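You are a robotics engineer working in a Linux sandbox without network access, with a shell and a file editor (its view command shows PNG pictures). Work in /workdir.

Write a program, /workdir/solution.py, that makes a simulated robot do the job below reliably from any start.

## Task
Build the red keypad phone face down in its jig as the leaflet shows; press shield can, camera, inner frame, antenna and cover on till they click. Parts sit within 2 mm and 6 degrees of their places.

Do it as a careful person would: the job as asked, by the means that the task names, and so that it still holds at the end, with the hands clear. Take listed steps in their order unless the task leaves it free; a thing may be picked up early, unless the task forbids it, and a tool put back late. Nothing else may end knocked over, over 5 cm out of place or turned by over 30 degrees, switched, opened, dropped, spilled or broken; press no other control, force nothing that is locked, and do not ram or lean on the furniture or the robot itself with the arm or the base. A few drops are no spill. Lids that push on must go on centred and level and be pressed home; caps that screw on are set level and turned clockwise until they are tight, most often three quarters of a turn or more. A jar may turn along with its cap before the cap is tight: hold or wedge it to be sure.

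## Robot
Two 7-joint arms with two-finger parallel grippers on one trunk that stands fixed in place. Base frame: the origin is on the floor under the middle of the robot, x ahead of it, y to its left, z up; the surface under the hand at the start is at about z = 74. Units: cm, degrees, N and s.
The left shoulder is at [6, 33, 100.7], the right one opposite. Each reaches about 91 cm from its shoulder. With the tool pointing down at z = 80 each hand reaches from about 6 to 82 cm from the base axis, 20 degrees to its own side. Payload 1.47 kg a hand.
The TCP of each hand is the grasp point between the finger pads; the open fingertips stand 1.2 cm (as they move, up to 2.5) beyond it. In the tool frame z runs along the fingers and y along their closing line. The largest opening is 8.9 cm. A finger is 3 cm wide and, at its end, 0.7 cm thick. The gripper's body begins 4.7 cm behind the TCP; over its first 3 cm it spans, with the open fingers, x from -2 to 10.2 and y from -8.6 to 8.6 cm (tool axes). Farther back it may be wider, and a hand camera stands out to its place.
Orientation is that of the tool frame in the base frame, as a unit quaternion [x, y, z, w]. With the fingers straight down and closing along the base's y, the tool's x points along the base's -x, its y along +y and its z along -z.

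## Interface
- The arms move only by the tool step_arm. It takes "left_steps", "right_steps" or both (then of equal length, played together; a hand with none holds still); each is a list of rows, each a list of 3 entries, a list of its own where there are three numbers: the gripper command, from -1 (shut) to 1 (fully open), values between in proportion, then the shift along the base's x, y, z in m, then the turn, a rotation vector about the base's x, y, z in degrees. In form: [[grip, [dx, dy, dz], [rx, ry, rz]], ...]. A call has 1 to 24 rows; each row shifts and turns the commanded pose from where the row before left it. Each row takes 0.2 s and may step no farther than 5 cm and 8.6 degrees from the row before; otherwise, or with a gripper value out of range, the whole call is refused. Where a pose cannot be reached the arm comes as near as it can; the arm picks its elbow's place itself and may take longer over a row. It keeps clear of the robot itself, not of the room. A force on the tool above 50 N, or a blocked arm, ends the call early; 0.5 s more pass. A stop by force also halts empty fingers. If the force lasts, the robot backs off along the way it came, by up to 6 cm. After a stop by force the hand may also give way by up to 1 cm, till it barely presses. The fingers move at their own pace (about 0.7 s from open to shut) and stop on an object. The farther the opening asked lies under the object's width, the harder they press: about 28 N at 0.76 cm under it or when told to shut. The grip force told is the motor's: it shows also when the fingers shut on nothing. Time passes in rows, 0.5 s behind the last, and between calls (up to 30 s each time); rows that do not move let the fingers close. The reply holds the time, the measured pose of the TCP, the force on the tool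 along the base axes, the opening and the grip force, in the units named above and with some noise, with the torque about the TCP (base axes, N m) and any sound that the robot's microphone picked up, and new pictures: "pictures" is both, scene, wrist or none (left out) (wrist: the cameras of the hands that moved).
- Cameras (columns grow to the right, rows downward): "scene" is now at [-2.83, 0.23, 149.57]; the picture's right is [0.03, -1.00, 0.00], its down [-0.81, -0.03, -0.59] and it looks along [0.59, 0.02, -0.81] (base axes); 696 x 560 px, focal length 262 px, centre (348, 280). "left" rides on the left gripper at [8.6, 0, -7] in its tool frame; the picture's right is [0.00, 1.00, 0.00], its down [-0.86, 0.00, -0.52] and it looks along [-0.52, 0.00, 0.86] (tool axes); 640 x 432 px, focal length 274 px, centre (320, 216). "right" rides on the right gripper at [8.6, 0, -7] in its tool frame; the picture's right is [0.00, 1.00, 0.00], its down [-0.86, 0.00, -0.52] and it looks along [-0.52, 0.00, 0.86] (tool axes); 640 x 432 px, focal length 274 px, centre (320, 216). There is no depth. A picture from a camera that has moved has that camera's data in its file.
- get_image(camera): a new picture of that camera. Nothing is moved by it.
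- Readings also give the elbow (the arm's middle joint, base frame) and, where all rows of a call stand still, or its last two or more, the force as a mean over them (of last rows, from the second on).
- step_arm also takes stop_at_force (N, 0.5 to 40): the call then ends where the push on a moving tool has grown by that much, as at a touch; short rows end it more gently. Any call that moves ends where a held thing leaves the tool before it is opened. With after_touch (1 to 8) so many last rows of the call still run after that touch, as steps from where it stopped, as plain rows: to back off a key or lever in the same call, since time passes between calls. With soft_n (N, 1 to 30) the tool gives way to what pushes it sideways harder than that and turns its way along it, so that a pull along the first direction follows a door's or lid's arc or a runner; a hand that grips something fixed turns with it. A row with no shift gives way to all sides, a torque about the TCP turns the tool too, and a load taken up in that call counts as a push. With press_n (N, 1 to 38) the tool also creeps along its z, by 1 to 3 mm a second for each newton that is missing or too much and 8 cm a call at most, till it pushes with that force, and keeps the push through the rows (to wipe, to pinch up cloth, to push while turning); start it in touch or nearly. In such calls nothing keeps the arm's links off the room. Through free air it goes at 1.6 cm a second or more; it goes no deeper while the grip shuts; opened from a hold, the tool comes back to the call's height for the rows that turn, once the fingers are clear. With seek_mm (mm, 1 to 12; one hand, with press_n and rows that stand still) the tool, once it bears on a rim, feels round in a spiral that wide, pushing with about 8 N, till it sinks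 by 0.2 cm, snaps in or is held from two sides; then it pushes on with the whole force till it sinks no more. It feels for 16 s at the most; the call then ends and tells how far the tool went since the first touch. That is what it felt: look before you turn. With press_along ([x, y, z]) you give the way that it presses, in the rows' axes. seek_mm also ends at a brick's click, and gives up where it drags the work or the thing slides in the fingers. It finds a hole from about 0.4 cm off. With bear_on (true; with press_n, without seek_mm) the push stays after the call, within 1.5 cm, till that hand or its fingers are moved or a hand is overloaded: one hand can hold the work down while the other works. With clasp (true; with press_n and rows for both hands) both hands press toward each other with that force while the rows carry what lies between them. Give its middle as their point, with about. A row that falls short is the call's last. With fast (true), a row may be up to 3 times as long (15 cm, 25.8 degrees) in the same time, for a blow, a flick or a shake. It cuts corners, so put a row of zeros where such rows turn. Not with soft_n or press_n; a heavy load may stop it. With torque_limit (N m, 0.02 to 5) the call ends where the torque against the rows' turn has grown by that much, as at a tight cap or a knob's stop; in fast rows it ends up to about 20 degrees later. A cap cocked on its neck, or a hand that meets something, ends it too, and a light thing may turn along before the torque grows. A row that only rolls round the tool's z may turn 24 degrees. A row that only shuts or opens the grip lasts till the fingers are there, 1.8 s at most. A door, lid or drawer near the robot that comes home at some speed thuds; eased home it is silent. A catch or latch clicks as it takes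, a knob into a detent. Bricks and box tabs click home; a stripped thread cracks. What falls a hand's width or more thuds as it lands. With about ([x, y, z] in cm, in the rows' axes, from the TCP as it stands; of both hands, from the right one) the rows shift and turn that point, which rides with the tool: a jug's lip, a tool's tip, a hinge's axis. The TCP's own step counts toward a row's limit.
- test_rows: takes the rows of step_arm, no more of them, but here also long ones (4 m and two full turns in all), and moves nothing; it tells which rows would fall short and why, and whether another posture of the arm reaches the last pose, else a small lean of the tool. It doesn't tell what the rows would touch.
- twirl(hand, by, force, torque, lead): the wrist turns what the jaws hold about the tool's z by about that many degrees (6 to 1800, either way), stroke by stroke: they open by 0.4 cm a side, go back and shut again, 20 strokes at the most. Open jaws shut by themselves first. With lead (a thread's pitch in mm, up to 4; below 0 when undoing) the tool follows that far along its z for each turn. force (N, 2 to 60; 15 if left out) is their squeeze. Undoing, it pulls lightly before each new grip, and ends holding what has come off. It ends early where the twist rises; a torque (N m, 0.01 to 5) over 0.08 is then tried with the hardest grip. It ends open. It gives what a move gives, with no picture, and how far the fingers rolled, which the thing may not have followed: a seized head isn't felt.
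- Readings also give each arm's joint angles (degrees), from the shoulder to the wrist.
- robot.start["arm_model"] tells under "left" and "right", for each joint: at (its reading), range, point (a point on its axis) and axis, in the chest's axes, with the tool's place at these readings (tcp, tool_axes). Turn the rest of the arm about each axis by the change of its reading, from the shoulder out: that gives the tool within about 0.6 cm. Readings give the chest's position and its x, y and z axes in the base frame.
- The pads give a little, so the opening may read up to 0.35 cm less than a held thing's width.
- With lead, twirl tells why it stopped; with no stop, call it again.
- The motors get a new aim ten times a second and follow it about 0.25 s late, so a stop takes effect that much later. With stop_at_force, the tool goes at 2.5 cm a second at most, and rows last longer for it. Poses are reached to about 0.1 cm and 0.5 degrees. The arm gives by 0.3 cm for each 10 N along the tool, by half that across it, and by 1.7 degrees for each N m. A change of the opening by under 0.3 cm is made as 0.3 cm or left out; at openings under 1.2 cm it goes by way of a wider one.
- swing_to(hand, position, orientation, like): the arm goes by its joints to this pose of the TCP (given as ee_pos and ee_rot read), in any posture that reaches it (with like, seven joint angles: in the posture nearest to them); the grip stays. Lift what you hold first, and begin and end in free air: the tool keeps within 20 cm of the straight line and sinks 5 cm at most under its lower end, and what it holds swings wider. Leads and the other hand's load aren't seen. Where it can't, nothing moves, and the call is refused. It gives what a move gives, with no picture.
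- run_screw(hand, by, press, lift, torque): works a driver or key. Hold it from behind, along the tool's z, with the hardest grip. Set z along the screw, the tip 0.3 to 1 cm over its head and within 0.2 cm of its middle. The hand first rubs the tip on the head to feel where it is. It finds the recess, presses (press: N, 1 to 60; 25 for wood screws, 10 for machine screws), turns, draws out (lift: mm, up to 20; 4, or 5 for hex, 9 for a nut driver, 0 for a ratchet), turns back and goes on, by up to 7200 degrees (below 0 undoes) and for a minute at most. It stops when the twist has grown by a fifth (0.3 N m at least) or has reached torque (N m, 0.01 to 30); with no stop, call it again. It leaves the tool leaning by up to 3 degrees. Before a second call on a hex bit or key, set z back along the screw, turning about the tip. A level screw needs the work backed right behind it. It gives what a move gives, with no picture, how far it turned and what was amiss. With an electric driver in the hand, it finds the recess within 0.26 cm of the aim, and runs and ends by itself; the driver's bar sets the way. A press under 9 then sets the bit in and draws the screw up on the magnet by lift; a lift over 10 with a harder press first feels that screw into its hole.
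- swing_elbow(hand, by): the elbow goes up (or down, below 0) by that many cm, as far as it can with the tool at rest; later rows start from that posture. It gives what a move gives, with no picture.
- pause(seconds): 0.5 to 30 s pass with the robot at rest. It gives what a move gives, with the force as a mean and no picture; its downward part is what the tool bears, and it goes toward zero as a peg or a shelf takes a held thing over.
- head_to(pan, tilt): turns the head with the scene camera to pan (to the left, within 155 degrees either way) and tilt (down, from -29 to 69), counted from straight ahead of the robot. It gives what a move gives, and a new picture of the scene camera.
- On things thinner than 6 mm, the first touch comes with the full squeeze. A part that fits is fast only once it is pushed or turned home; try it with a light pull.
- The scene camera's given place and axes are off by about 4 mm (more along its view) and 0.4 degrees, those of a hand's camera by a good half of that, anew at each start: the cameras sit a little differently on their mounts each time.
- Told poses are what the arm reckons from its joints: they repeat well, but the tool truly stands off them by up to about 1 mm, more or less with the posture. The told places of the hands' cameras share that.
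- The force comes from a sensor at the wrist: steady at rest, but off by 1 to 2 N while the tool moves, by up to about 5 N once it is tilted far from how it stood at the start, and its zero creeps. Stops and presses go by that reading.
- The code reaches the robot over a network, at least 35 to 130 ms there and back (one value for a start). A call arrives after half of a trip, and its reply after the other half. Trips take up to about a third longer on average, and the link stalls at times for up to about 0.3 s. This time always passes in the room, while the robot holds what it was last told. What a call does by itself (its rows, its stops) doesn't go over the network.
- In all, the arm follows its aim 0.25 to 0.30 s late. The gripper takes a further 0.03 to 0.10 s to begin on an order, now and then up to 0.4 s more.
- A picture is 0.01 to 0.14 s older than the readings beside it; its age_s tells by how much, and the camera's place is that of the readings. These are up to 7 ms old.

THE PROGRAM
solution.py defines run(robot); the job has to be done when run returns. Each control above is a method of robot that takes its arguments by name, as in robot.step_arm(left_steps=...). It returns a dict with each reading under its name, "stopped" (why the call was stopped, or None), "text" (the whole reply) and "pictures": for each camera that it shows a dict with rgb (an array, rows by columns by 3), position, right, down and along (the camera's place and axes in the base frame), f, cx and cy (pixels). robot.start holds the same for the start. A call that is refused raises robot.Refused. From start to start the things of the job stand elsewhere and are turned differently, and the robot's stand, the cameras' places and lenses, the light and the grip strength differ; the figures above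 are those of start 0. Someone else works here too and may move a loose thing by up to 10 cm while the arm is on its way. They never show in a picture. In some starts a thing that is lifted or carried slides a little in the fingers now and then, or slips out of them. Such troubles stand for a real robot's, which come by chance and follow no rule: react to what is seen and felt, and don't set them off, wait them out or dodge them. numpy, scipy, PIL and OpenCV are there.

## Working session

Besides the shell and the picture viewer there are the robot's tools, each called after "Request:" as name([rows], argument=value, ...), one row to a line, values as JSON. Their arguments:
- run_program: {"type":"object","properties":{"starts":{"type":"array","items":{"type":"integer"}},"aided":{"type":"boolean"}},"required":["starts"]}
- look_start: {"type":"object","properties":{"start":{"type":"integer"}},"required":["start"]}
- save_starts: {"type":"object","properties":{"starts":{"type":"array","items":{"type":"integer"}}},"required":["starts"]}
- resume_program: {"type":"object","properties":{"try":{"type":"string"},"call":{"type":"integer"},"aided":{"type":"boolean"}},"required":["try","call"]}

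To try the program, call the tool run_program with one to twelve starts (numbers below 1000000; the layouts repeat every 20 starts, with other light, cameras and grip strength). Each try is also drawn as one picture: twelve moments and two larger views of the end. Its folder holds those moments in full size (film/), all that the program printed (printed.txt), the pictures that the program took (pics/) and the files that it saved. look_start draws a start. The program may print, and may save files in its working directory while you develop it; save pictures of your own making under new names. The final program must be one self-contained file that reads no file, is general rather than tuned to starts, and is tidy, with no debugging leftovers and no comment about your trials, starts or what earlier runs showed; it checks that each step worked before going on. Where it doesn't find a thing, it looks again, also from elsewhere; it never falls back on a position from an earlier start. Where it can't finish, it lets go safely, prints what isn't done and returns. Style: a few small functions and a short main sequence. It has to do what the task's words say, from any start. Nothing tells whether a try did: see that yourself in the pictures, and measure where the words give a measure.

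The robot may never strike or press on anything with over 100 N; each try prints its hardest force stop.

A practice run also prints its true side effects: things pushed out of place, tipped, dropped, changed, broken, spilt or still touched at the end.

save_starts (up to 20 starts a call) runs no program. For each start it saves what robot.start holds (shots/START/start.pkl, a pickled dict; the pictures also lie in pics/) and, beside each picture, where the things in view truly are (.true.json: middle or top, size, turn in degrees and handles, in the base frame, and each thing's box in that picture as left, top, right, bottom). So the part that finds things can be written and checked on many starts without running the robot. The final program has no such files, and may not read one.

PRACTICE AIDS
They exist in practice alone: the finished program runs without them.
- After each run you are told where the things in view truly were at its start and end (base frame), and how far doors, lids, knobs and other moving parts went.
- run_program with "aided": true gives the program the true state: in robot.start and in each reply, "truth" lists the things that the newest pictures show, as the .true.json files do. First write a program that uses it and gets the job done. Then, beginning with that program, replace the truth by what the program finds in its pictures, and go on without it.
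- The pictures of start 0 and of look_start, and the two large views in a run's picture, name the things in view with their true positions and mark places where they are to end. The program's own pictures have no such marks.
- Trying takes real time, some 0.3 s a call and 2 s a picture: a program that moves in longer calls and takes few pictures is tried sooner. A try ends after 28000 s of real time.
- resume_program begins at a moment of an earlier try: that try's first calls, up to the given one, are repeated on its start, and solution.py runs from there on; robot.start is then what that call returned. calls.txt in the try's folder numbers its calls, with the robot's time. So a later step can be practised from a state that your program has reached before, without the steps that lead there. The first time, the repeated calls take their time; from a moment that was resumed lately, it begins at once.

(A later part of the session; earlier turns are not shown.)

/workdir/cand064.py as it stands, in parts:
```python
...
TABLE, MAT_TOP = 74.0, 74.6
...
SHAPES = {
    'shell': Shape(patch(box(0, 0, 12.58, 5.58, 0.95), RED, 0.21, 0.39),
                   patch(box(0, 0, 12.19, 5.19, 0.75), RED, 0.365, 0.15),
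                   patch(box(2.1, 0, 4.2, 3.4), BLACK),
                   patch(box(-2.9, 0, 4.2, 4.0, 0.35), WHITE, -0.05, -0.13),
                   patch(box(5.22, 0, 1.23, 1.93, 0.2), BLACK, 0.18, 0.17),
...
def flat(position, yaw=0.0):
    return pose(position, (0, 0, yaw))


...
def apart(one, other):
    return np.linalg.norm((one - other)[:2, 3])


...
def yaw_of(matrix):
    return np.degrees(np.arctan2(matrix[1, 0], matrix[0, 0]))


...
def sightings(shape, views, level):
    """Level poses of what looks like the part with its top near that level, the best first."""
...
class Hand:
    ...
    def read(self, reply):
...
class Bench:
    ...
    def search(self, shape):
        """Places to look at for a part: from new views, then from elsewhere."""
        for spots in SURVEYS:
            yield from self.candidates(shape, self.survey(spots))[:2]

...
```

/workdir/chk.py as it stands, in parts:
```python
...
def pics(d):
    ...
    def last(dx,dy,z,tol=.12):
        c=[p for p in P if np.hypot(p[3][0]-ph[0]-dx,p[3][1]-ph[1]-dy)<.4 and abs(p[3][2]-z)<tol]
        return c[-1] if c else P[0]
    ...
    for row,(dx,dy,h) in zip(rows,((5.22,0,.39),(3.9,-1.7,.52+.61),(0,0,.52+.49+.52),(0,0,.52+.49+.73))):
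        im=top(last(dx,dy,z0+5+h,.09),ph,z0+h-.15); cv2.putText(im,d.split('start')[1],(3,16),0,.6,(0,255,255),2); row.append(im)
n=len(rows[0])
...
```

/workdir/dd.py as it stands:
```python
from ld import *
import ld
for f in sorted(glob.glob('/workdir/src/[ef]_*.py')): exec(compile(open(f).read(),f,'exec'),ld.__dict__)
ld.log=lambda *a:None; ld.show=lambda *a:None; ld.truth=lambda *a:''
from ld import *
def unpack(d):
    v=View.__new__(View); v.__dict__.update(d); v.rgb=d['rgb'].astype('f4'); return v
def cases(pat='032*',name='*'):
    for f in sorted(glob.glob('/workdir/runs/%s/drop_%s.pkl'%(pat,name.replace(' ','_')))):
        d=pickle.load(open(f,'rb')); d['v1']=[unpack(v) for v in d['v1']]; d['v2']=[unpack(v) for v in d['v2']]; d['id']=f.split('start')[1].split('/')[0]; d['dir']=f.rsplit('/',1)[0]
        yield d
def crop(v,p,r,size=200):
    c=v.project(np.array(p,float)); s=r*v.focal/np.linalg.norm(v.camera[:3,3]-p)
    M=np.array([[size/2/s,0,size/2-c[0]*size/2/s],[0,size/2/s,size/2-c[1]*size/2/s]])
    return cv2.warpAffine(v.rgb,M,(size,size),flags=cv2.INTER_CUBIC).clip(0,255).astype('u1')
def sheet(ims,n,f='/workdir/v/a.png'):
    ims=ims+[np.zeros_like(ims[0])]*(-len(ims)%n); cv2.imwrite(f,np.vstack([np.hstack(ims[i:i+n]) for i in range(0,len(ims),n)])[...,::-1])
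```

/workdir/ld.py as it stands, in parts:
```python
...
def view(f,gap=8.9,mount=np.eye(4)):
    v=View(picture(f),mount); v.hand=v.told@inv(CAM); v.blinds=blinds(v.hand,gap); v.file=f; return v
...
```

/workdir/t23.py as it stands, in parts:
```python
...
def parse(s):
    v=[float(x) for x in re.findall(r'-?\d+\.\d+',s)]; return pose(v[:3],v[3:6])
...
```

View /workdir/v/chk0.png

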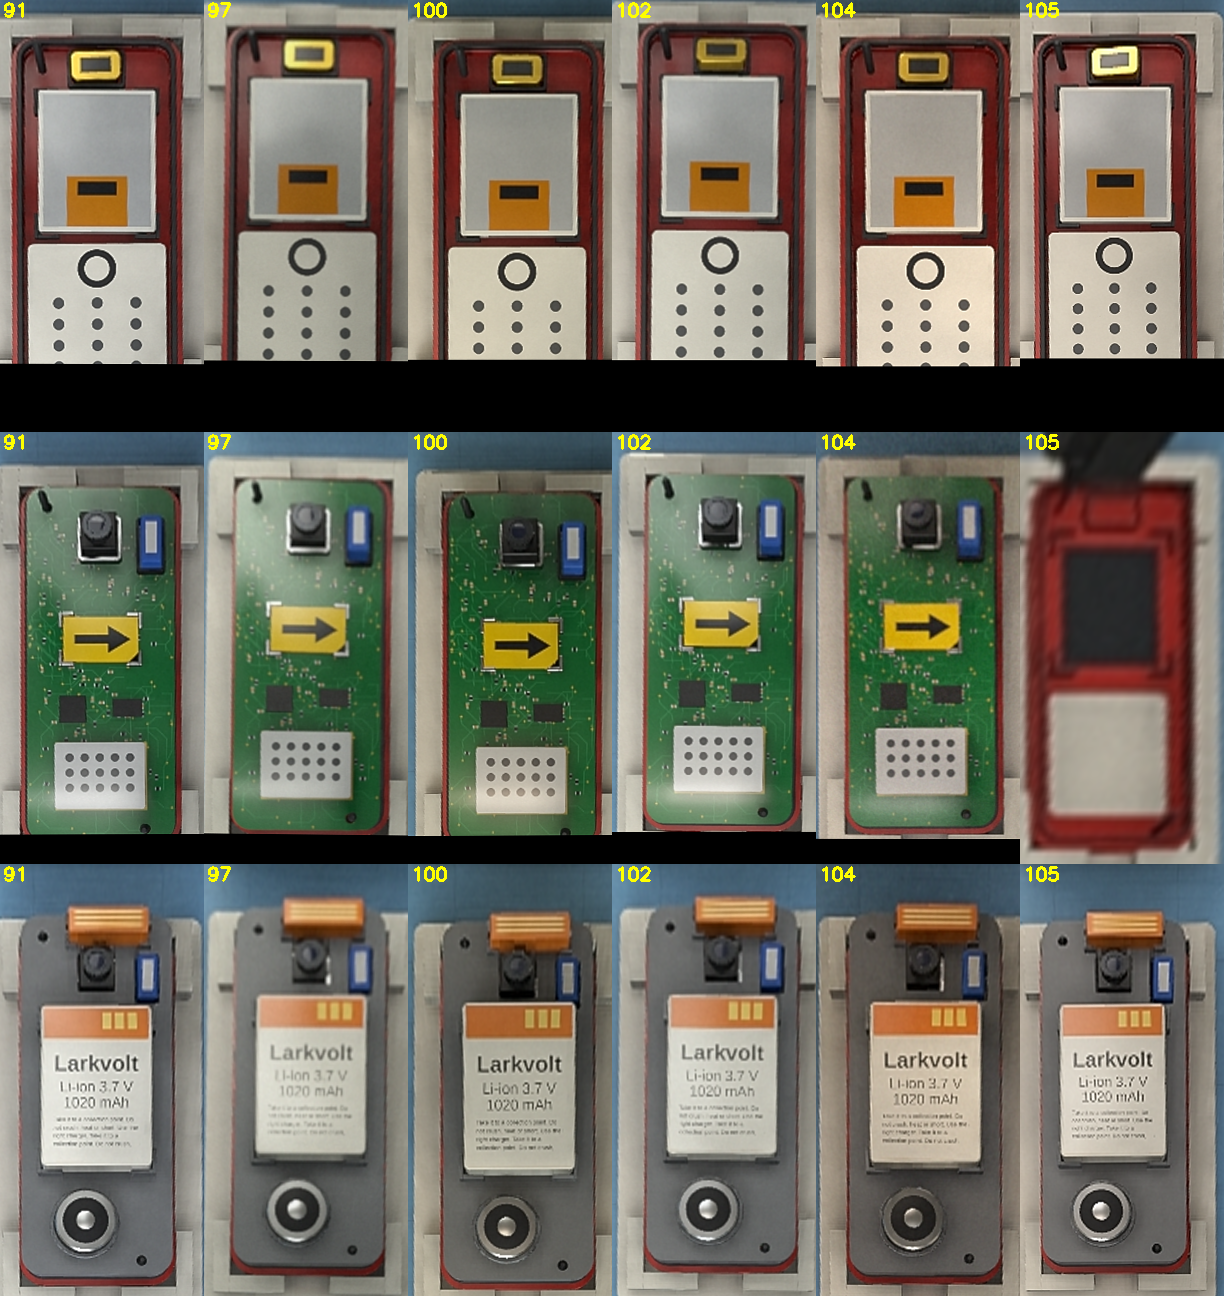

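View /workdir/v/chk1.png

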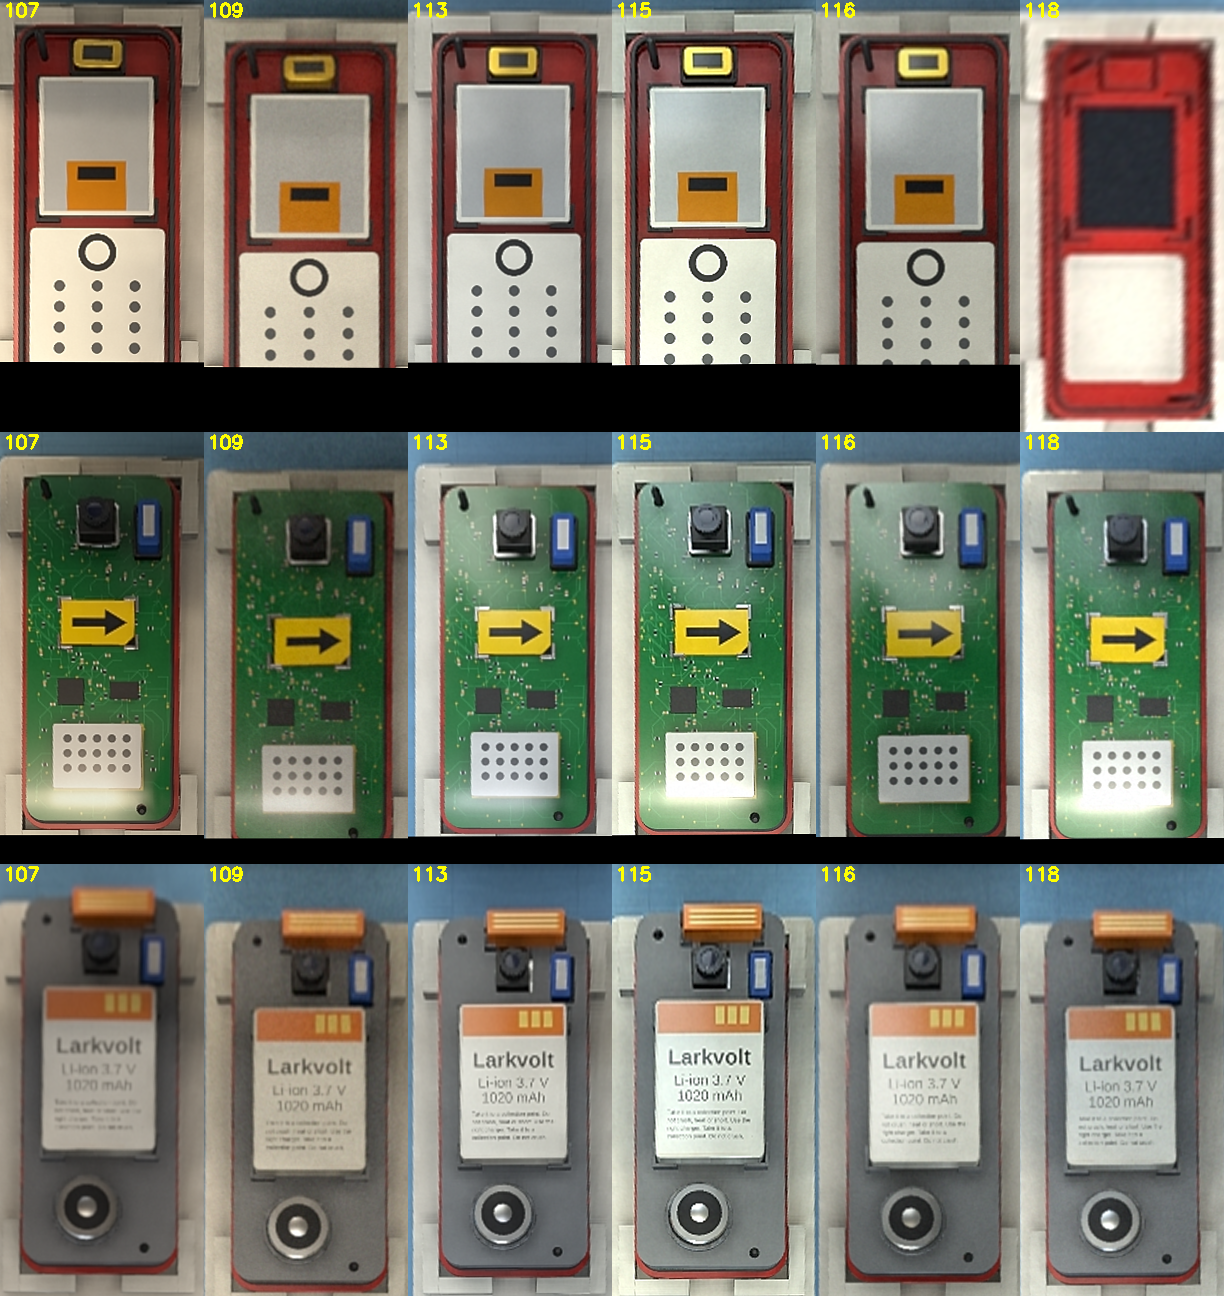

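```bash
cd /workdir && sed -i 's/,z0+5+h,.09)/,z0+5+h,.14 if dx else .09)/; s/<.4 and abs/<.6 and abs/' chk.py && python chk.py 064 && python - <<'EOF'
import cv2,numpy as np
a=cv2.imread('/workdir/v/chk0.png'); b=cv2.imread('/workdir/v/chk1.png'); c=cv2.imread('/workdir/v/chk2.png')
w=a.shape[1]//6; h=a.shape[0]//3
cv2.imwrite('/workdir/v/chk3.png',np.hstack([np.vstack([a[h:2*h,5*w:],b[:h,5*w:]]),c]))
EOF
```

```text
(no output)
```

View /workdir/v/chk3.png

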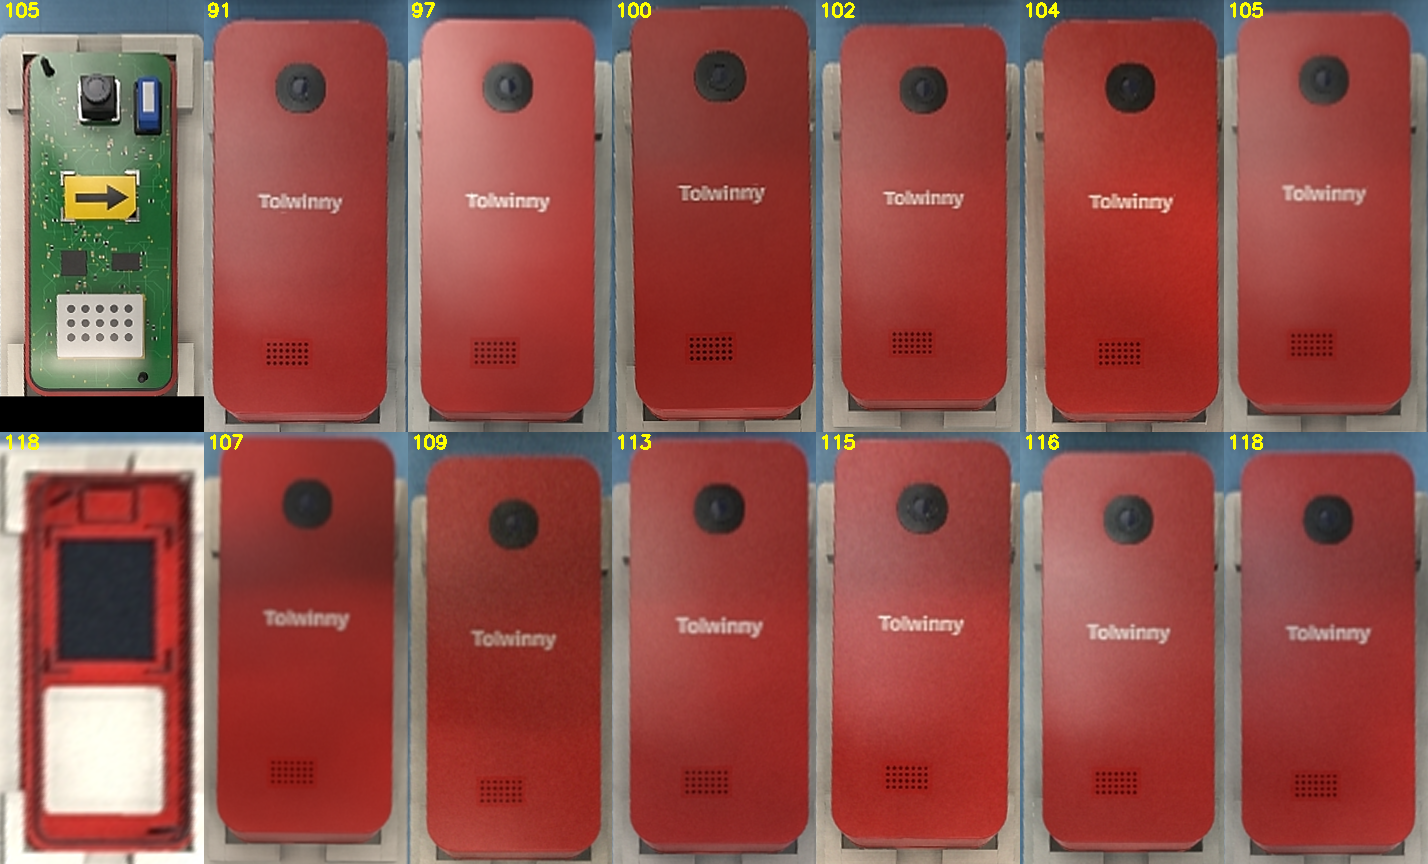

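View /workdir/runs/064_start115/film.png

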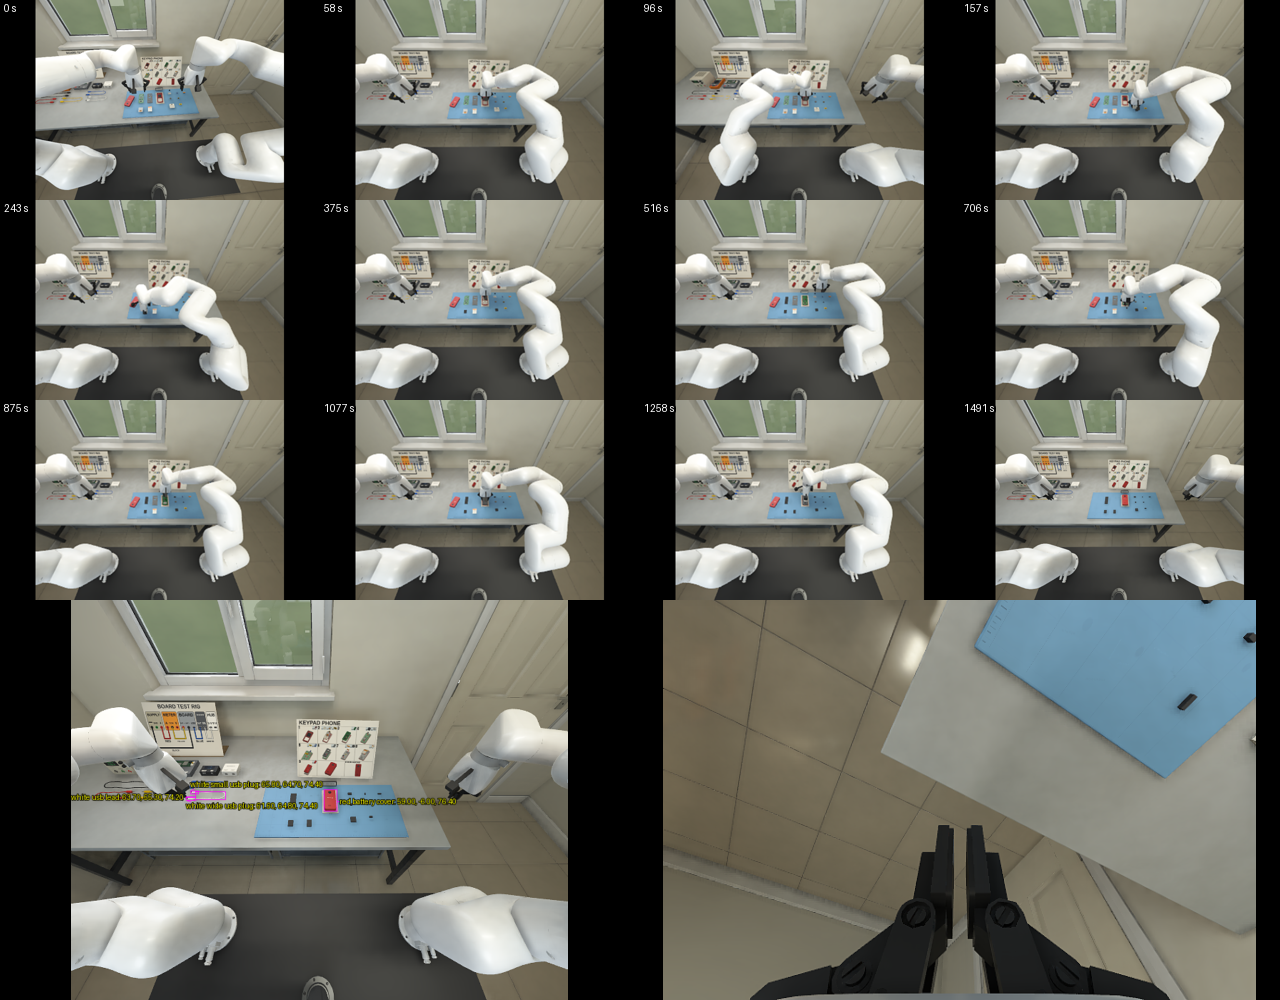

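```bash
cd /workdir && cat > chk2.py <<'EOF'
import sys; sys.argv=['x','064']
exec(open('chk.py').read().split('rows=[[]')[0])
for s,lo,hi in ((118,0,40),(115,38,84)):
    P=pics('runs/064_start%d'%s); ph=P[-1][3]; print(s,ph.round(2))
    print('; '.join('%s %s'%(p[0].split('/')[-1][:-4],(p[3]-ph).round(1)) for p in P[lo:hi]))
EOF
python chk2.py
```

```text
118 [44.21 -1.   82.13]
000_left [ 0.8 23.9 20.8]; 000_right [ -0.1 -13.3  23. ]; 008_left [-14.3  18.2  10.8]; 011_left [ 0.6 18.3 11. ]; 016_right [-14.2 -19.7  10.9]; 018_right [  0.7 -19.8  10.8]; 021_right [-0.2 -4.5 -1.4]; 023_right [-0.2  3.5 -1.4]; 026_right [ 3.8 -0.5 -1.5]; 028_right [ 2.8 -3.5 -1.4]; 031_right [-3.3 -3.5 -1.5]; 042_left [-0.1  3.8 -1.4]; 044_left [-0.2 -4.1 -1.3]; 046_left [ 3.8 -0.  -1.3]; 049_left [ 2.8  3.  -1.3]; 052_left [-3.2  3.  -1.3]; 063_right [ -6.8 -15.6  -1.9]; 066_right [-11.2 -10.4  -1.9]; 082_right [ 1.5 -5.1 -2.1]; 085_right [-3.1 -0.1 -2.1]; 106_right [ 1.5 -5.1 -1.6]; 108_right [-3.  -0.1 -1.6]; 116_right [ 1.6 -5.  -1.6]; 118_right [-3.1 -0.1 -1.6]; 128_left [-18.4  23.   -1.8]; 130_left [-13.3  18.4  -1.8]; 148_left [-3.1  4.5 -1.8]; 151_left [ 1.8  0.  -1.9]; 167_left [ 6.4  4.9 -1.4]; 170_left [ 1.9  0.  -1.4]; 178_left [ 6.4  5.  -1.3]; 180_left [ 1.9  0.  -1.4]; 189_right [  2.3 -23.8  -1.8]; 191_right [ -2.2 -18.6  -1.7]; 206_right [ 9.6 -5.  -1.8]; 209_right [ 5.2 -0.  -1.8]; 237_right [ 9.7 -5.  -1.5]; 239_right [ 5.1 -0.1 -1.5]; 248_left [ 4.8 23.3 -2.1]; 250_left [ 0.1 18.4 -2.2]
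115 [59.06 -5.98 82.15]
205_right [ 6.6 -4.8 -1.4]; 207_right [ 2.   0.  -1.3]; 215_right [ 6.6 -4.9 -1.4]; 217_right [ 2.1  0.1 -1.3]; 225_right [ 6.6 -4.9 -1.3]; 227_right [ 2.1  0.1 -1.4]; 238_right [ 6.6 -4.8 -1.3]; 240_right [ 2.1  0.1 -1.4]; 251_right [ 6.6 -4.9 -1.4]; 253_right [ 2.  -0.  -1.4]; 264_right [ 6.5 -4.9 -1.3]; 266_right [ 2.1  0.1 -1.4]; 273_right [  2.6 -23.4  -1.7]; 275_right [ -2.  -18.4  -1.7]; 290_right [ 9.7 -4.9 -1.7]; 292_right [ 5.2  0.1 -1.5]; 309_right [ 9.7 -4.9 -1.4]; 311_right [ 5.2  0.1 -1.2]; 319_right [ 9.7 -5.  -1.3]; 321_right [ 5.2  0.1 -1.3]; 329_left [ 4.9 23.4 -2.1]; 331_left [ 0.4 18.4 -2.1]; 346_left [ 4.4  5.  -1.8]; 348_left [-0.1 -0.  -1.8]; 362_left [ 4.4  5.  -1.3]; 364_left [-0.   0.  -1.2]; 373_right [  9.5 -15.4  -1.7]; 375_right [  5.  -10.3  -1.7]; 392_right [ 0.7 -4.9 -1.2]; 394_right [-3.9  0.1 -1.1]; 409_right [ 0.7 -5.  -0.8]; 411_right [-3.8  0.1 -0.9]; 421_right [  8.9 -16.5  -1.5]; 423_right [  8.9 -11.5  -1.5]; 425_right [-9.5 -4.9  3.4]; 427_right [-14.1   0.1   3.3]; 445_right [-9.3 -4.9 -1.9]; 447_right [-13.8   0.1  -1.9]; 466_right [ 3.  -7.7  3.8]; 468_right [-1.5 -2.6  3.9]; 470_right [-4.5 -6.3 -1.5]; 472_right [-9.1 -1.3 -1.5]; 474_right [-9.5 -4.9  3.3]; 476_right [-14.    0.1   3.3]; 493_right [-3.7 -6.4  3.9]; 495_right [-8.3 -1.4  3.8]
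```

```bash
cd /workdir && cat > chk2.py <<'EOF'
import sys; sys.argv=['x','064']
exec(open('chk.py').read().split('rows=[[]')[0])
P=pics('runs/064_start115'); ph=P[-1][3]
sel=[p for p in P if 445<=int(p[0].split('/')[-1].split('_')[0])<=620]
print('; '.join('%s %s'%(p[0].split('/')[-1][:-4],(p[3]-ph).round(1)) for p in sel))
ims=[]
for p in sel:
    if abs(p[3][2]-ph[2]+1.6)<.5:
        im=cv2.imread(p[0])[60:330,180:460].copy(); cv2.putText(im,p[0].split('/')[-1][:-4],(3,16),0,.6,(0,255,255),2); ims.append(im)
ims=ims[1::2][:9]
im=cv2.imread('runs/064_start118/pics/239_right.png')[120:390,180:460].copy(); cv2.putText(im,'118',(3,16),0,.6,(0,255,255),2); ims.append(im)
ims+=[np.zeros_like(im)]*(-len(ims)%5)
cv2.imwrite('v/a.png',np.vstack([np.hstack(ims[i:i+5]) for i in range(0,len(ims),5)]))
EOF
python chk2.py
```

```text
445_right [-9.3 -4.9 -1.9]; 447_right [-13.8   0.1  -1.9]; 466_right [ 3.  -7.7  3.8]; 468_right [-1.5 -2.6  3.9]; 470_right [-4.5 -6.3 -1.5]; 472_right [-9.1 -1.3 -1.5]; 474_right [-9.5 -4.9  3.3]; 476_right [-14.    0.1   3.3]; 493_right [-3.7 -6.4  3.9]; 495_right [-8.3 -1.4  3.8]; 497_right [-4.5 -6.4 -1.5]; 499_right [-9.  -1.5 -1.5]; 501_right [-9.6 -4.9  3.3]; 503_right [-14.    0.1   3.3]; 520_right [-3.7 -6.4  3.8]; 522_right [-8.3 -1.4  3.9]; 524_right [-4.5 -6.5 -1.5]; 526_right [-9.1 -1.5 -1.5]; 528_right [-9.5 -4.9  3.3]; 530_right [-14.1   0.2   3.3]; 547_right [-3.6 -6.4  3.8]; 549_right [-8.3 -1.4  3.9]; 551_right [-4.6 -6.4 -1.5]; 553_right [-9.1 -1.6 -1.5]; 555_right [-9.6 -4.8  3.3]; 557_right [-14.    0.    3.3]; 574_right [-3.6 -6.4  3.8]; 576_right [-8.2 -1.3  3.8]; 578_right [-4.7 -6.5 -1.5]; 580_right [-9.1 -1.4 -1.5]; 582_right [-9.5 -4.9  3.3]; 584_right [-14.1   0.1   3.3]; 600_right [-9.3 -4.9 -1.9]; 602_right [-13.9   0.1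  -2. ]; 618_right [ 8.5 -4.8 -1. ]; 620_right [ 4.1  0.2 -0.9]
```

View /workdir/v/a.png

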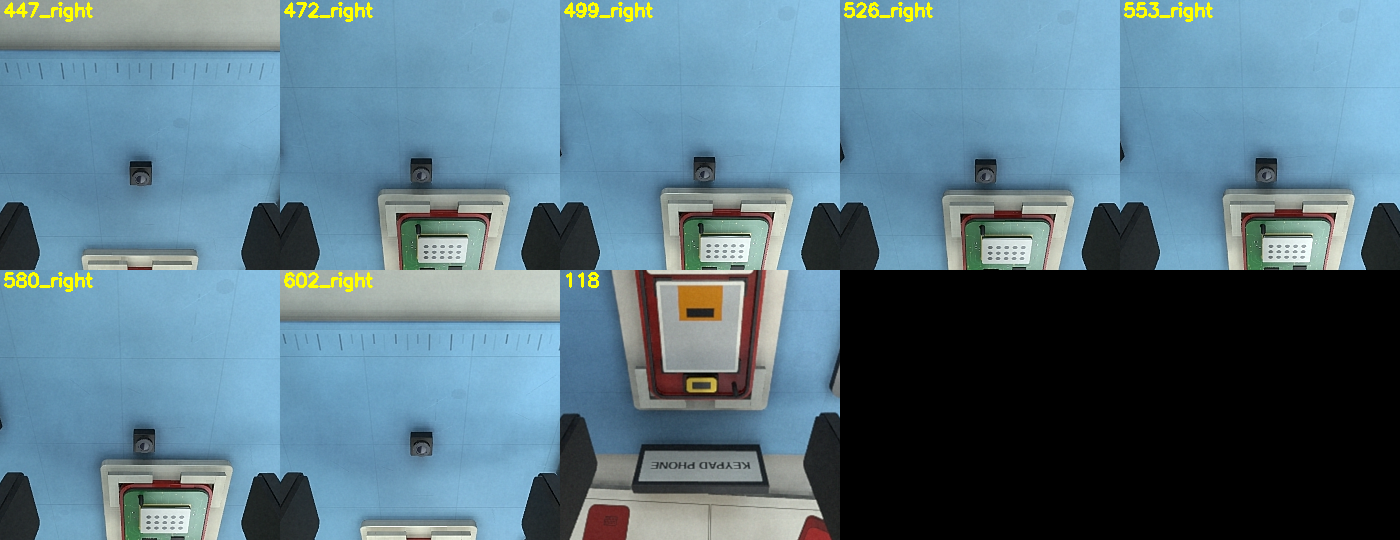

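```bash
cd /workdir && cat t23.py; cat ld.py | head -40; grep -l "block" runs/*/log.txt | sed 's/_start.*//' | uniq -c | tr '\n' ' '
```

```text
import sys,re
from dd import *
import ld
def parse(s):
    v=[float(x) for x in re.findall(r'-?\d+\.\d+',s)]; return pose(v[:3],v[3:6])
def pics(run):
    out=[]
    for f in sorted(glob.glob(f'/workdir/runs/{run}/pics/*.json'),key=lambda x:int(x.split('/')[-1].split('_')[0])):
        if 'scene' in f or '/000_' in f: continue
        j=json.load(open(f)); T=pose(j['position']); T[:3,:3]=np.c_[j['right'],j['down'],j['along']]
        out.append((f,f.split('_')[-1][:-5],T@inv(CAM)))
    return out
def data(pats,name):
    step=[s for s in STEPS if s.name==name][0]; seats={'shell':np.eye(4)}
    for s in STEPS: seats[s.name]=seats[s.base]@flat(s.seat)
    for pat in pats:
      for f in sorted(glob.glob('runs/%s/log.txt'%pat)):
        run=f.split('/')[1]; T=open(f).read(); L=T.splitlines()
        if '===== '+name not in T: continue
        cal={s:[l for l in L if ' cal '+s in l][-1].split('[') for s in('left','right')}
        m=re.search(r'found (\w+) (\[.*?\])',T[T.index('===== '+name):]); P=parse(m.group(2)); side=m.group(1); mount=parse(cal[side][2]); seat=parse(cal[side][1])@seats[name]
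        ps=pics(run); got={}
        for i,(f,s,H) in enumerate(ps):
            if s!=side or not i: continue
            for tag,Q,z in (('found',P,3+finger_length(width_of(step))-step.depth),('look',seat,5),('held',seat,2.6+finger_length(width_of(step))-step.depth)):
                if tag not in got and apart(H,Q)<.6 and abs(H[2,3]-Q[2,3]-z)<(.5 if tag=='found' else .16) and (tag=='found' or 'found' in got):
                    got[tag]=(Q if tag!='held' else H@pose((0,0,step.depth-finger_length(width_of(step)))),[view(x[0],gap=8.9 if tag!='held' else width_of(step),mount=mount) for x in ps[i-1:i+1]])
        yield run,step,got
if __name__=='__main__':
    body=patch(box(0, 0, 0.8, 2.58, 0.05), ORANGE, -0.02, 0.41)
    M={'3':SHAPES['antenna'],'1':Shape(body,patch(box(0,0,.48,2.2),CREAM),symmetry=180),'0':Shape(body,symmetry=180)}
    for run,step,got in data(['060*','048*'],'antenna'):
        s=run[-7:]
        for tag in ('found','held','look'):
            if tag not in got: s+=' |'+' '*44; continue
            Q,vs=got[tag]; s+=' |'
            for k,S in M.items():
                if tag=='found': p,sh=fit_loose(S,Q,vs)
                elif tag=='held': p,sh,_=fit(S,Q,vs[-1:],(.15,.15,.015,.7,.7,1),span=6)
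                else: p,sh,_=fit(S,raised(Q,.03),vs,(.3,.3,.12,2,4,4),span=8)
                o=inv(Q)@p; s+=' %.2f(%+d%+d%+d)'%(sh,*np.round(100*o[:3,3]))
        print(s,flush=True)
import glob,json,pickle,copy
for f in sorted(glob.glob('/workdir/src/[abcd]_*.py')): exec(compile(open(f).read(),f,'exec'))
d=open('/workdir/dv.py').read(); exec(d[d.index('np.set_print'):d.index('def tip')])
def fmt(P): return '%s turn %s'%(P[:3,3],turn_of(P).round(2))
CAM=np.eye(4); CAM[:3,3]=(-8.6,0,7); CAM[:3,:3]=np.c_[(0,1,0),(.857,0,.515),(.515,0,-.857)]
def picture(f):
    p=json.load(open(f)); p['rgb']=cv2.imread(f[:-5]+'.png')[...,::-1]; return p
def blinds(place,gap):
    tip, half = finger_length(gap), gap / 2
    b = [(place, np.array([-3, -9, 4.5]), np.array([3, 9, 20]))]
    for side in (place, place @ flat((0, 0, 0), 180)):
        b += [(side, np.array([-1.6, half - 0.1, -tip - 0.1]), np.array([1.6, half + 0.9, 3])),
                   (side, np.array([-1.6, half, 1.5 - tip]), np.array([1.6, half + 1.6, 6])),
                   (side, np.array([-1.8, half - 1, 4 - tip]), np.array([1.8, 9, 6]))]
    return b
def view(f,gap=8.9,mount=np.eye(4)):
    v=View(picture(f),mount); v.hand=v.told@inv(CAM); v.blinds=blinds(v.hand,gap); v.file=f; return v
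def files(run,side): return [f for f in sorted(glob.glob(f'/workdir/runs/{run}/pics/*_{side}.json')) if not f.split('/')[-1].startswith('000')]
      5 runs/015       5 runs/016       9 runs/029       8 runs/032       6 runs/036      12 runs/048      11 runs/060 
```

```bash
cd /workdir && cat dd.py; grep -h "block" runs/0{32,36,48,60}_start*/log.txt | cut -c1-140 | awk '{print}' | head -80; ls runs | sed 's/_start.*//' | uniq | tr '\n' ' '
```

```text
from ld import *
import ld
for f in sorted(glob.glob('/workdir/src/[ef]_*.py')): exec(compile(open(f).read(),f,'exec'),ld.__dict__)
ld.log=lambda *a:None; ld.show=lambda *a:None; ld.truth=lambda *a:''
from ld import *
def unpack(d):
    v=View.__new__(View); v.__dict__.update(d); v.rgb=d['rgb'].astype('f4'); return v
def cases(pat='032*',name='*'):
    for f in sorted(glob.glob('/workdir/runs/%s/drop_%s.pkl'%(pat,name.replace(' ','_')))):
        d=pickle.load(open(f,'rb')); d['v1']=[unpack(v) for v in d['v1']]; d['v2']=[unpack(v) for v in d['v2']]; d['id']=f.split('start')[1].split('/')[0]; d['dir']=f.rsplit('/',1)[0]
        yield d
def crop(v,p,r,size=200):
    c=v.project(np.array(p,float)); s=r*v.focal/np.linalg.norm(v.camera[:3,3]-p)
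    M=np.array([[size/2/s,0,size/2-c[0]*size/2/s],[0,size/2/s,size/2-c[1]*size/2/s]])
    return cv2.warpAffine(v.rgb,M,(size,size),flags=cv2.INTER_CUBIC).clip(0,255).astype('u1')
def sheet(ims,n,f='/workdir/v/a.png'):
    ims=ims+[np.zeros_like(ims[0])]*(-len(ims)%n); cv2.imwrite(f,np.vstack([np.hstack(ims[i:i+n]) for i in range(0,len(ims),n)])[...,::-1])
 177 block [66.52 -22.04 74.87|0.0 0.0 50.0] tilt 0 0.76 T[66.5, -22.1, 74.8] y-133 t30 [74.0, 75.6]
 190 block [40.69 -6.00 75.17|0.0 0.0 50.0] tilt 0 0.92 T[40.7, -6.0, 75.0] y-129 t0 [74.6, 75.5]
 176 block [56.26 -26.71 75.17|0.0 0.0 30.0] tilt 0 0.96 T[56.2, -26.7, 75.0] y120 t0 [74.6, 75.5]
 173 block [33.72 -8.92 75.17|0.0 0.0 50.0] tilt 0 0.96 T[33.7, -8.9, 75.0] y53 t0 [74.6, 75.5]
 175 block [53.61 -9.36 75.17|0.0 0.0 50.0] tilt 0 0.95 T[53.6, -9.6, 75.0] y-43 t0 [74.6, 75.5]
 176 block [26.03 -8.75 75.13|129.8 47.2 -79.5] tilt 117 0.00 T[27.0, -1.4, 75.0] y30 t0 [74.6, 75.5]
 180 block [43.32 -6.21 75.17|0.0 0.0 80.0] tilt 0 0.93 T[43.3, -6.2, 75.0] y173 t0 [74.6, 75.5]
 177 block [24.45 1.74 74.60|-60.9 167.4 1.1] tilt 177 0.71 T[24.4, 1.8, 75.0] y-49 t0 [74.6, 75.5]
 190 block [31.14 -0.89 75.17|0.0 0.0 40.0] tilt 0 0.93 T[31.1, -0.8, 75.0] y-52 t0 [74.6, 75.5]
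 178 block [23.45 -6.37 74.53|0.0 117.0 0.0] tilt 117 0.88 T[23.1, -6.4, 74.6] y75 t90 [74.0, 75.2]
 190 block [30.55 4.08 75.19|-122.0 10.7 122.0] tilt 89 0.92 T[30.7, 4.0, 75.2] y75 t90 [74.6, 75.8]
 202 block [30.99 4.39 75.17|0.0 0.0 0.0] tilt 0 0.90 T[31.0, 4.4, 75.0] y0 t0 [74.6, 75.5]
 556 block [56.25 -26.67 75.17|0.0 0.0 30.0] tilt 0 0.96 T[56.2, -26.7, 75.0] y120 t0 [74.6, 75.5]
 579 block [59.17 -17.68 75.17|0.0 0.0 60.0] tilt 0 0.94 T[59.2, -17.6, 75.0] y149 t0 [74.6, 75.5]
 605 block [40.36 -0.91 75.17|0.0 0.0 0.0] tilt 0 0.95 T[40.3, -0.9, 75.0] y-90 t0 [74.6, 75.5]
 475 block [33.71 -8.93 75.17|0.0 0.0 50.0] tilt 0 0.96 T[33.7, -8.9, 75.0] y53 t0 [74.6, 75.5]
 498 block [33.71 -8.93 75.17|0.0 0.0 60.0] tilt 0 0.94 T[33.7, -8.9, 75.0] y53 t0 [74.6, 75.5]
 472 block [53.57 -9.41 75.17|0.0 0.0 50.0] tilt 0 0.93 T[53.6, -9.6, 75.0] y-43 t0 [74.6, 75.5]
 497 block [53.71 -9.27 75.17|0.0 0.0 50.0] tilt 0 0.94 T[53.7, -9.5, 75.0] y-44 t0 [74.6, 75.5]
 490 block [26.39 -8.85 75.17|0.0 0.0 50.0] tilt 0 0.93 T[26.4, -8.9, 75.0] y48 t0 [74.6, 75.5]
 513 block [49.98 14.79 75.19|97.5 45.5 -97.5] tilt 89 0.95 T[50.2, 14.8, 75.2] y51 t90 [74.6, 75.8]
 533 block [49.91 14.83 75.19|97.5 45.5 -97.5] tilt 89 0.94 T[50.1, 14.9, 75.2] y50 t90 [74.6, 75.8]
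 553 block [49.88 14.85 75.19|97.5 45.5 -97.5] tilt 89 0.94 T[50.1, 14.9, 75.2] y50 t90 [74.6, 75.8]
 573 block [49.64 15.06 75.19|97.5 45.5 -97.5] tilt 89 0.95 T[49.8, 15.1, 75.2] y49 t90 [74.6, 75.8]
 593 block [49.67 15.03 75.19|97.5 45.5 -97.5] tilt 89 0.94 T[49.9, 15.1, 75.2] y50 t90 [74.6, 75.8]
 860 block [43.01 -6.62 74.90|-30.9 175.3 0.5] tilt 177 1.00 T[41.9, -6.2, 75.0] y172 t0 [74.6, 75.5]
 880 block [42.95 -7.03 75.13|-60.3 104.5 37.0] tilt 117 0.99 T[41.8, -7.5, 75.0] y-179 t0 [74.6, 75.5]
 900 block [43.14 -7.13 75.13|-30.5 113.9 18.7] tilt 117 0.99 T[42.1, -7.6, 75.0] y-177 t0 [74.6, 75.5]
 920 block [41.86 -7.98 75.17|0.0 0.0 0.0] tilt 0 0.96 T[41.8, -7.9, 75.0] y176 t0 [74.6, 75.5]
 937 block [45.10 -4.21 75.13|-30.5 113.9 18.7] tilt 117 0.99 T[45.1, -3.0, 75.4] y-180 t0 [75.0, 75.8]
 957 block [45.13 -4.21 75.13|-30.5 113.9 18.7] tilt 117 0.99 T[45.1, -3.0, 75.4] y-180 t0 [75.0, 75.8]
 977 block [44.96 -4.37 74.90|-46.1 172.0 0.8] tilt 177 0.99 T[45.1, -3.0, 75.4] y-180 t0 [75.0, 75.8]
 738 block [24.45 1.76 74.60|-60.9 167.4 1.1] tilt 177 0.67 T[24.4, 1.8, 75.0] y-49 t0 [74.6, 75.5]
 758 block [30.05 -0.98 75.17|0.0 0.0 40.0] tilt 0 0.92 T[29.9, -0.9, 75.0] y-50 t0 [74.6, 75.5]
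 783 block [50.71 -9.07 75.13|30.5 113.9 -18.7] tilt 117 0.82 T[50.4, -8.8, 75.2] y44 t90 [74.6, 75.8]
 803 block [29.66 -0.91 75.19|-122.0 10.7 122.0] tilt 89 0.92 T[29.7, -0.9, 75.2] y75 t90 [74.6, 75.8]
 822 block [30.08 -1.12 75.17|0.0 0.0 0.0] tilt 0 0.94 T[30.0, -1.1, 75.0] y-180 t0 [74.6, 75.5]
 331 block [45.06 -11.18 75.17|0.0 0.0 10.0] tilt 0 0.92 
 289 block [66.52 -22.13 74.87|0.0 0.0 50.0] tilt 0 0.71 
 313 block [40.30 -5.85 75.17|0.0 0.0 0.0] tilt 0 0.95 
 311 block [56.36 -26.71 75.17|0.0 0.0 30.0] tilt 0 0.96 
 295 block [33.71 -8.91 75.17|0.0 0.0 50.0] tilt 0 0.98 
 316 block [53.56 -9.66 75.17|0.0 0.0 50.0] tilt 0 0.96 
 298 block [26.38 -8.85 75.17|0.0 0.0 50.0] tilt 0 0.86 
 288 block [43.42 -6.15 75.17|0.0 0.0 80.0] tilt 0 0.95 
 268 block [24.41 1.68 75.17|0.0 0.0 40.0] tilt 0 0.84 
 291 block [30.39 -1.21 75.17|0.0 0.0 40.0] tilt 0 0.96 
 277 block [23.48 -6.37 74.53|10.2 116.7 -6.3] tilt 117 0.94 
 301 block [29.84 4.14 75.19|-122.0 10.7 122.0] tilt 89 0.90 
 324 block [30.17 4.42 75.17|0.0 0.0 0.0] tilt 0 0.90 
 282 block [28.50 -10.72 74.53|10.2 116.7 -6.3] tilt 117 0.92 
 306 block [34.92 -5.72 75.19|-122.0 10.7 122.0] tilt 89 0.91 
 329 block [35.38 -6.03 75.17|0.0 0.0 0.0] tilt 0 0.95 
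 277 block [52.77 -33.45 75.17|0.0 0.0 80.0] tilt 0 0.96 
 296 block [30.39 -26.33 75.17|0.0 0.0 20.0] tilt 0 0.94 
 400 block [26.36 -0.78 75.17|0.0 0.0 30.0] tilt 0 0.89 T[26.4, -0.9, 75.0] y-55 t0 [74.6, 75.5]
 378 block [31.34 -28.06 75.17|0.0 0.0 80.0] tilt 0 0.94 T[31.3, -28.1, 75.0] y166 t0 [74.6, 75.5]
 322 block [60.29 -26.02 74.60|-114.7 136.7 2.0] tilt 177 0.88 T[60.4, -26.1, 75.0] y-102 t0 [74.6, 75.5]
 346 block [35.22 -0.82 75.17|0.0 0.0 0.0] tilt 0 0.94 T[35.3, -0.8, 75.0] y-91 t0 [74.6, 75.5]
 369 block [59.78 -3.93 75.13|-60.3 104.5 37.0] tilt 117 1.00 T[59.2, -4.2, 75.2] y72 t90 [74.6, 75.8]
 392 block [59.78 -3.95 75.13|-60.3 104.5 37.0] tilt 117 1.00 T[59.2, -4.2, 75.2] y72 t90 [74.6, 75.8]
 416 block [59.80 -3.90 75.13|-60.3 104.5 37.0] tilt 117 1.00 T[59.2, -4.2, 75.2] y72 t90 [74.6, 75.8]
 443 block [59.99 -4.22 75.13|20.4 115.6 -12.5] tilt 117 1.00 T[59.2, -4.2, 75.2] y72 t90 [74.6, 75.8]
 461 block [59.82 -3.95 75.13|-60.3 104.5 37.0] tilt 117 1.00 T[59.2, -4.2, 75.2] y72 t90 [74.6, 75.8]
 485 block [59.93 -3.98 75.13|-60.3 104.5 37.0] tilt 117 1.00 T[59.2, -4.2, 75.2] y72 t90 [74.6, 75.8]
 503 block [59.82 -3.96 75.13|-60.3 104.5 37.0] tilt 117 1.00 T[59.2, -4.2, 75.2] y72 t90 [74.6, 75.8]
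 529 block [53.92 -19.80 75.19|69.3 69.3 -69.3] tilt 89 -0.20 T[59.2, -4.2, 75.2] y72 t90 [74.6, 75.8]
 533 block [59.83 -3.94 75.13|-60.3 104.5 37.0] tilt 117 1.00 T[59.2, -4.2, 75.2] y72 t90 [74.6, 75.8]
 280 block [23.24 -8.22 74.83|30.5 113.9 -18.7] tilt 117 0.86 T[22.9, -7.9, 74.6] y-118 t90 [74.0, 75.2]
 303 block [30.03 -5.82 75.19|-110.4 29.6 110.4] tilt 89 0.93 T[30.1, -5.8, 75.2] y-118 t90 [74.6, 75.8]
 326 block [30.46 -6.24 75.17|0.0 0.0 0.0] tilt 0 0.95 T[30.4, -6.2, 75.0] y0 t0 [74.6, 75.5]
 349 block [49.09 -24.91 75.19|69.3 69.3 -69.3] tilt 89 -0.16 
 365 block [34.90 -5.71 75.17|0.0 0.0 10.0] tilt 0 0.94 T[34.8, -5.7, 75.0] y10 t0 [74.6, 75.5]
 386 block [30.34 -5.96 75.17|0.0 0.0 0.0] tilt 0 0.96 T[30.3, -5.9, 75.0] y0 t0 [74.6, 75.5]
 801 block [44.90 -11.28 75.17|0.0 0.0 10.0] tilt 0 0.91 T[44.8, -11.2, 75.0] y-76 t0 [74.6, 75.5]
 407 block [26.38 -8.85 75.17|0.0 0.0 50.0] tilt 0 0.95 T[26.4, -8.9, 75.0] y48 t0 [74.6, 75.5]
 312 block [43.33 -6.24 75.17|0.0 0.0 80.0] tilt 0 0.93 T[43.3, -6.2, 75.0] y173 t0 [74.6, 75.5]
 380 block [24.44 1.74 75.17|0.0 0.0 40.0] tilt 0 0.69 T[24.4, 1.8, 75.0] y-49 t0 [74.6, 75.5]
 403 block [30.39 -1.03 75.17|0.0 0.0 40.0] tilt 0 0.93 T[30.3, -1.0, 75.0] y-51 t0 [74.6, 75.5]
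 266 block [23.22 -6.36 74.87|0.0 0.0 0.0] tilt 0 0.84 T[23.1, -6.4, 74.6] y75 t90 [74.0, 75.2]
002 003 004 005 006 007 008 009 010 011 012 013 014 015 016 017 018 019 020 021 022 023 024 025 026 027 028 029 030 031 032 033 034 035 036 037 038 039 040 041 042 043 044 045 046 047 048 049 050 051 052 053 054 055 056 057 058 059 060 061 062 063 064 
```

```bash
cd /workdir && cat > t25.py <<'EOF'
import sys,re
from t23 import *
def blocks():
    for f in sorted(glob.glob('runs/0[3-6]*_start*/log.txt')):
        run=f.split('/')[1]; L=open(f).read().splitlines(); B=[l for l in L if ' block [' in l]
        if not B: continue
        cal={s:[l for l in L if ' cal '+s in l][-1].split('[') for s in('left','right')}; ps=pics(run); seen=set()
        for l in B:
            P=parse(l.split('block')[1].split(']')[0]); m=re.search(r'T\[(.*?)\] y(-?\d+) t(\d+)',l); c=int(l.split()[0]); share=float(l.split('tilt')[1].split()[1])
            if share<.3: continue
            T=(np.array([float(x) for x in m.group(1).split(',')]),int(m.group(3))) if m else None
            cand=[(abs(int(p[0].split('/')[-1].split('_')[0])-c*1.04),i) for i,p in enumerate(ps) if i and apart(p[2],P)<2.6 and abs(p[2][2,3]-80.4)<.9 and abs(yaw_of(p[2]))<3 and ps[i-1][1]==p[1] and 5<apart(p[2],ps[i-1][2])<8]
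            if not cand or min(cand)[0]>.06*c+5: continue
            i=min(cand)[1]; side=ps[i][1]; key=(tuple(P[:2,3].round(0)),)
            if key in seen: continue
            seen.add(key)
            yield run,c,P,T,parse(cal[side][1]),[view(x[0],mount=parse(cal[side][2])) for x in ps[i-1:i+1]]
    ps=pics('064_start115')
    for i,p in enumerate(ps):
        if p[0].split('/')[-1][:3] in('472','499','526','553','580') : yield '064_start115',int(p[0].split('/')[-1][:3]),flat((*p[2][:2,3],75.17)),(np.array([*p[2][:2,3],75.]),0),flat((59,-6,75.35)),[view(x[0]) for x in ps[i-1:i+1]]
if __name__=='__main__':
    out=[]
    for run,c,P,T,phone,vs in blocks():
        near=[q for q in sightings(SHAPES['camera'],vs,TABLE+1.0-SHAPES['camera'].low[2]) if apart(q,P)<2.2 and (T is None or np.linalg.norm(q[:2,3]-T[0][:2])<1.5)]
        start=near[0] if near else P
        for v in vs: v.rgb=v.rgb.astype('f4')
        out.append((run,c,P,T,phone,vs,start))
    pickle.dump([(a,b,c,d,e,[v.__dict__ for v in f],g) for a,b,c,d,e,f,g in out],open('/tmp/blocks.pkl','wb')); print(len(out))
EOF
time python t25.py
```

```text
26
real	0m5.322s
user	0m7.799s
sys	0m0.471s
```

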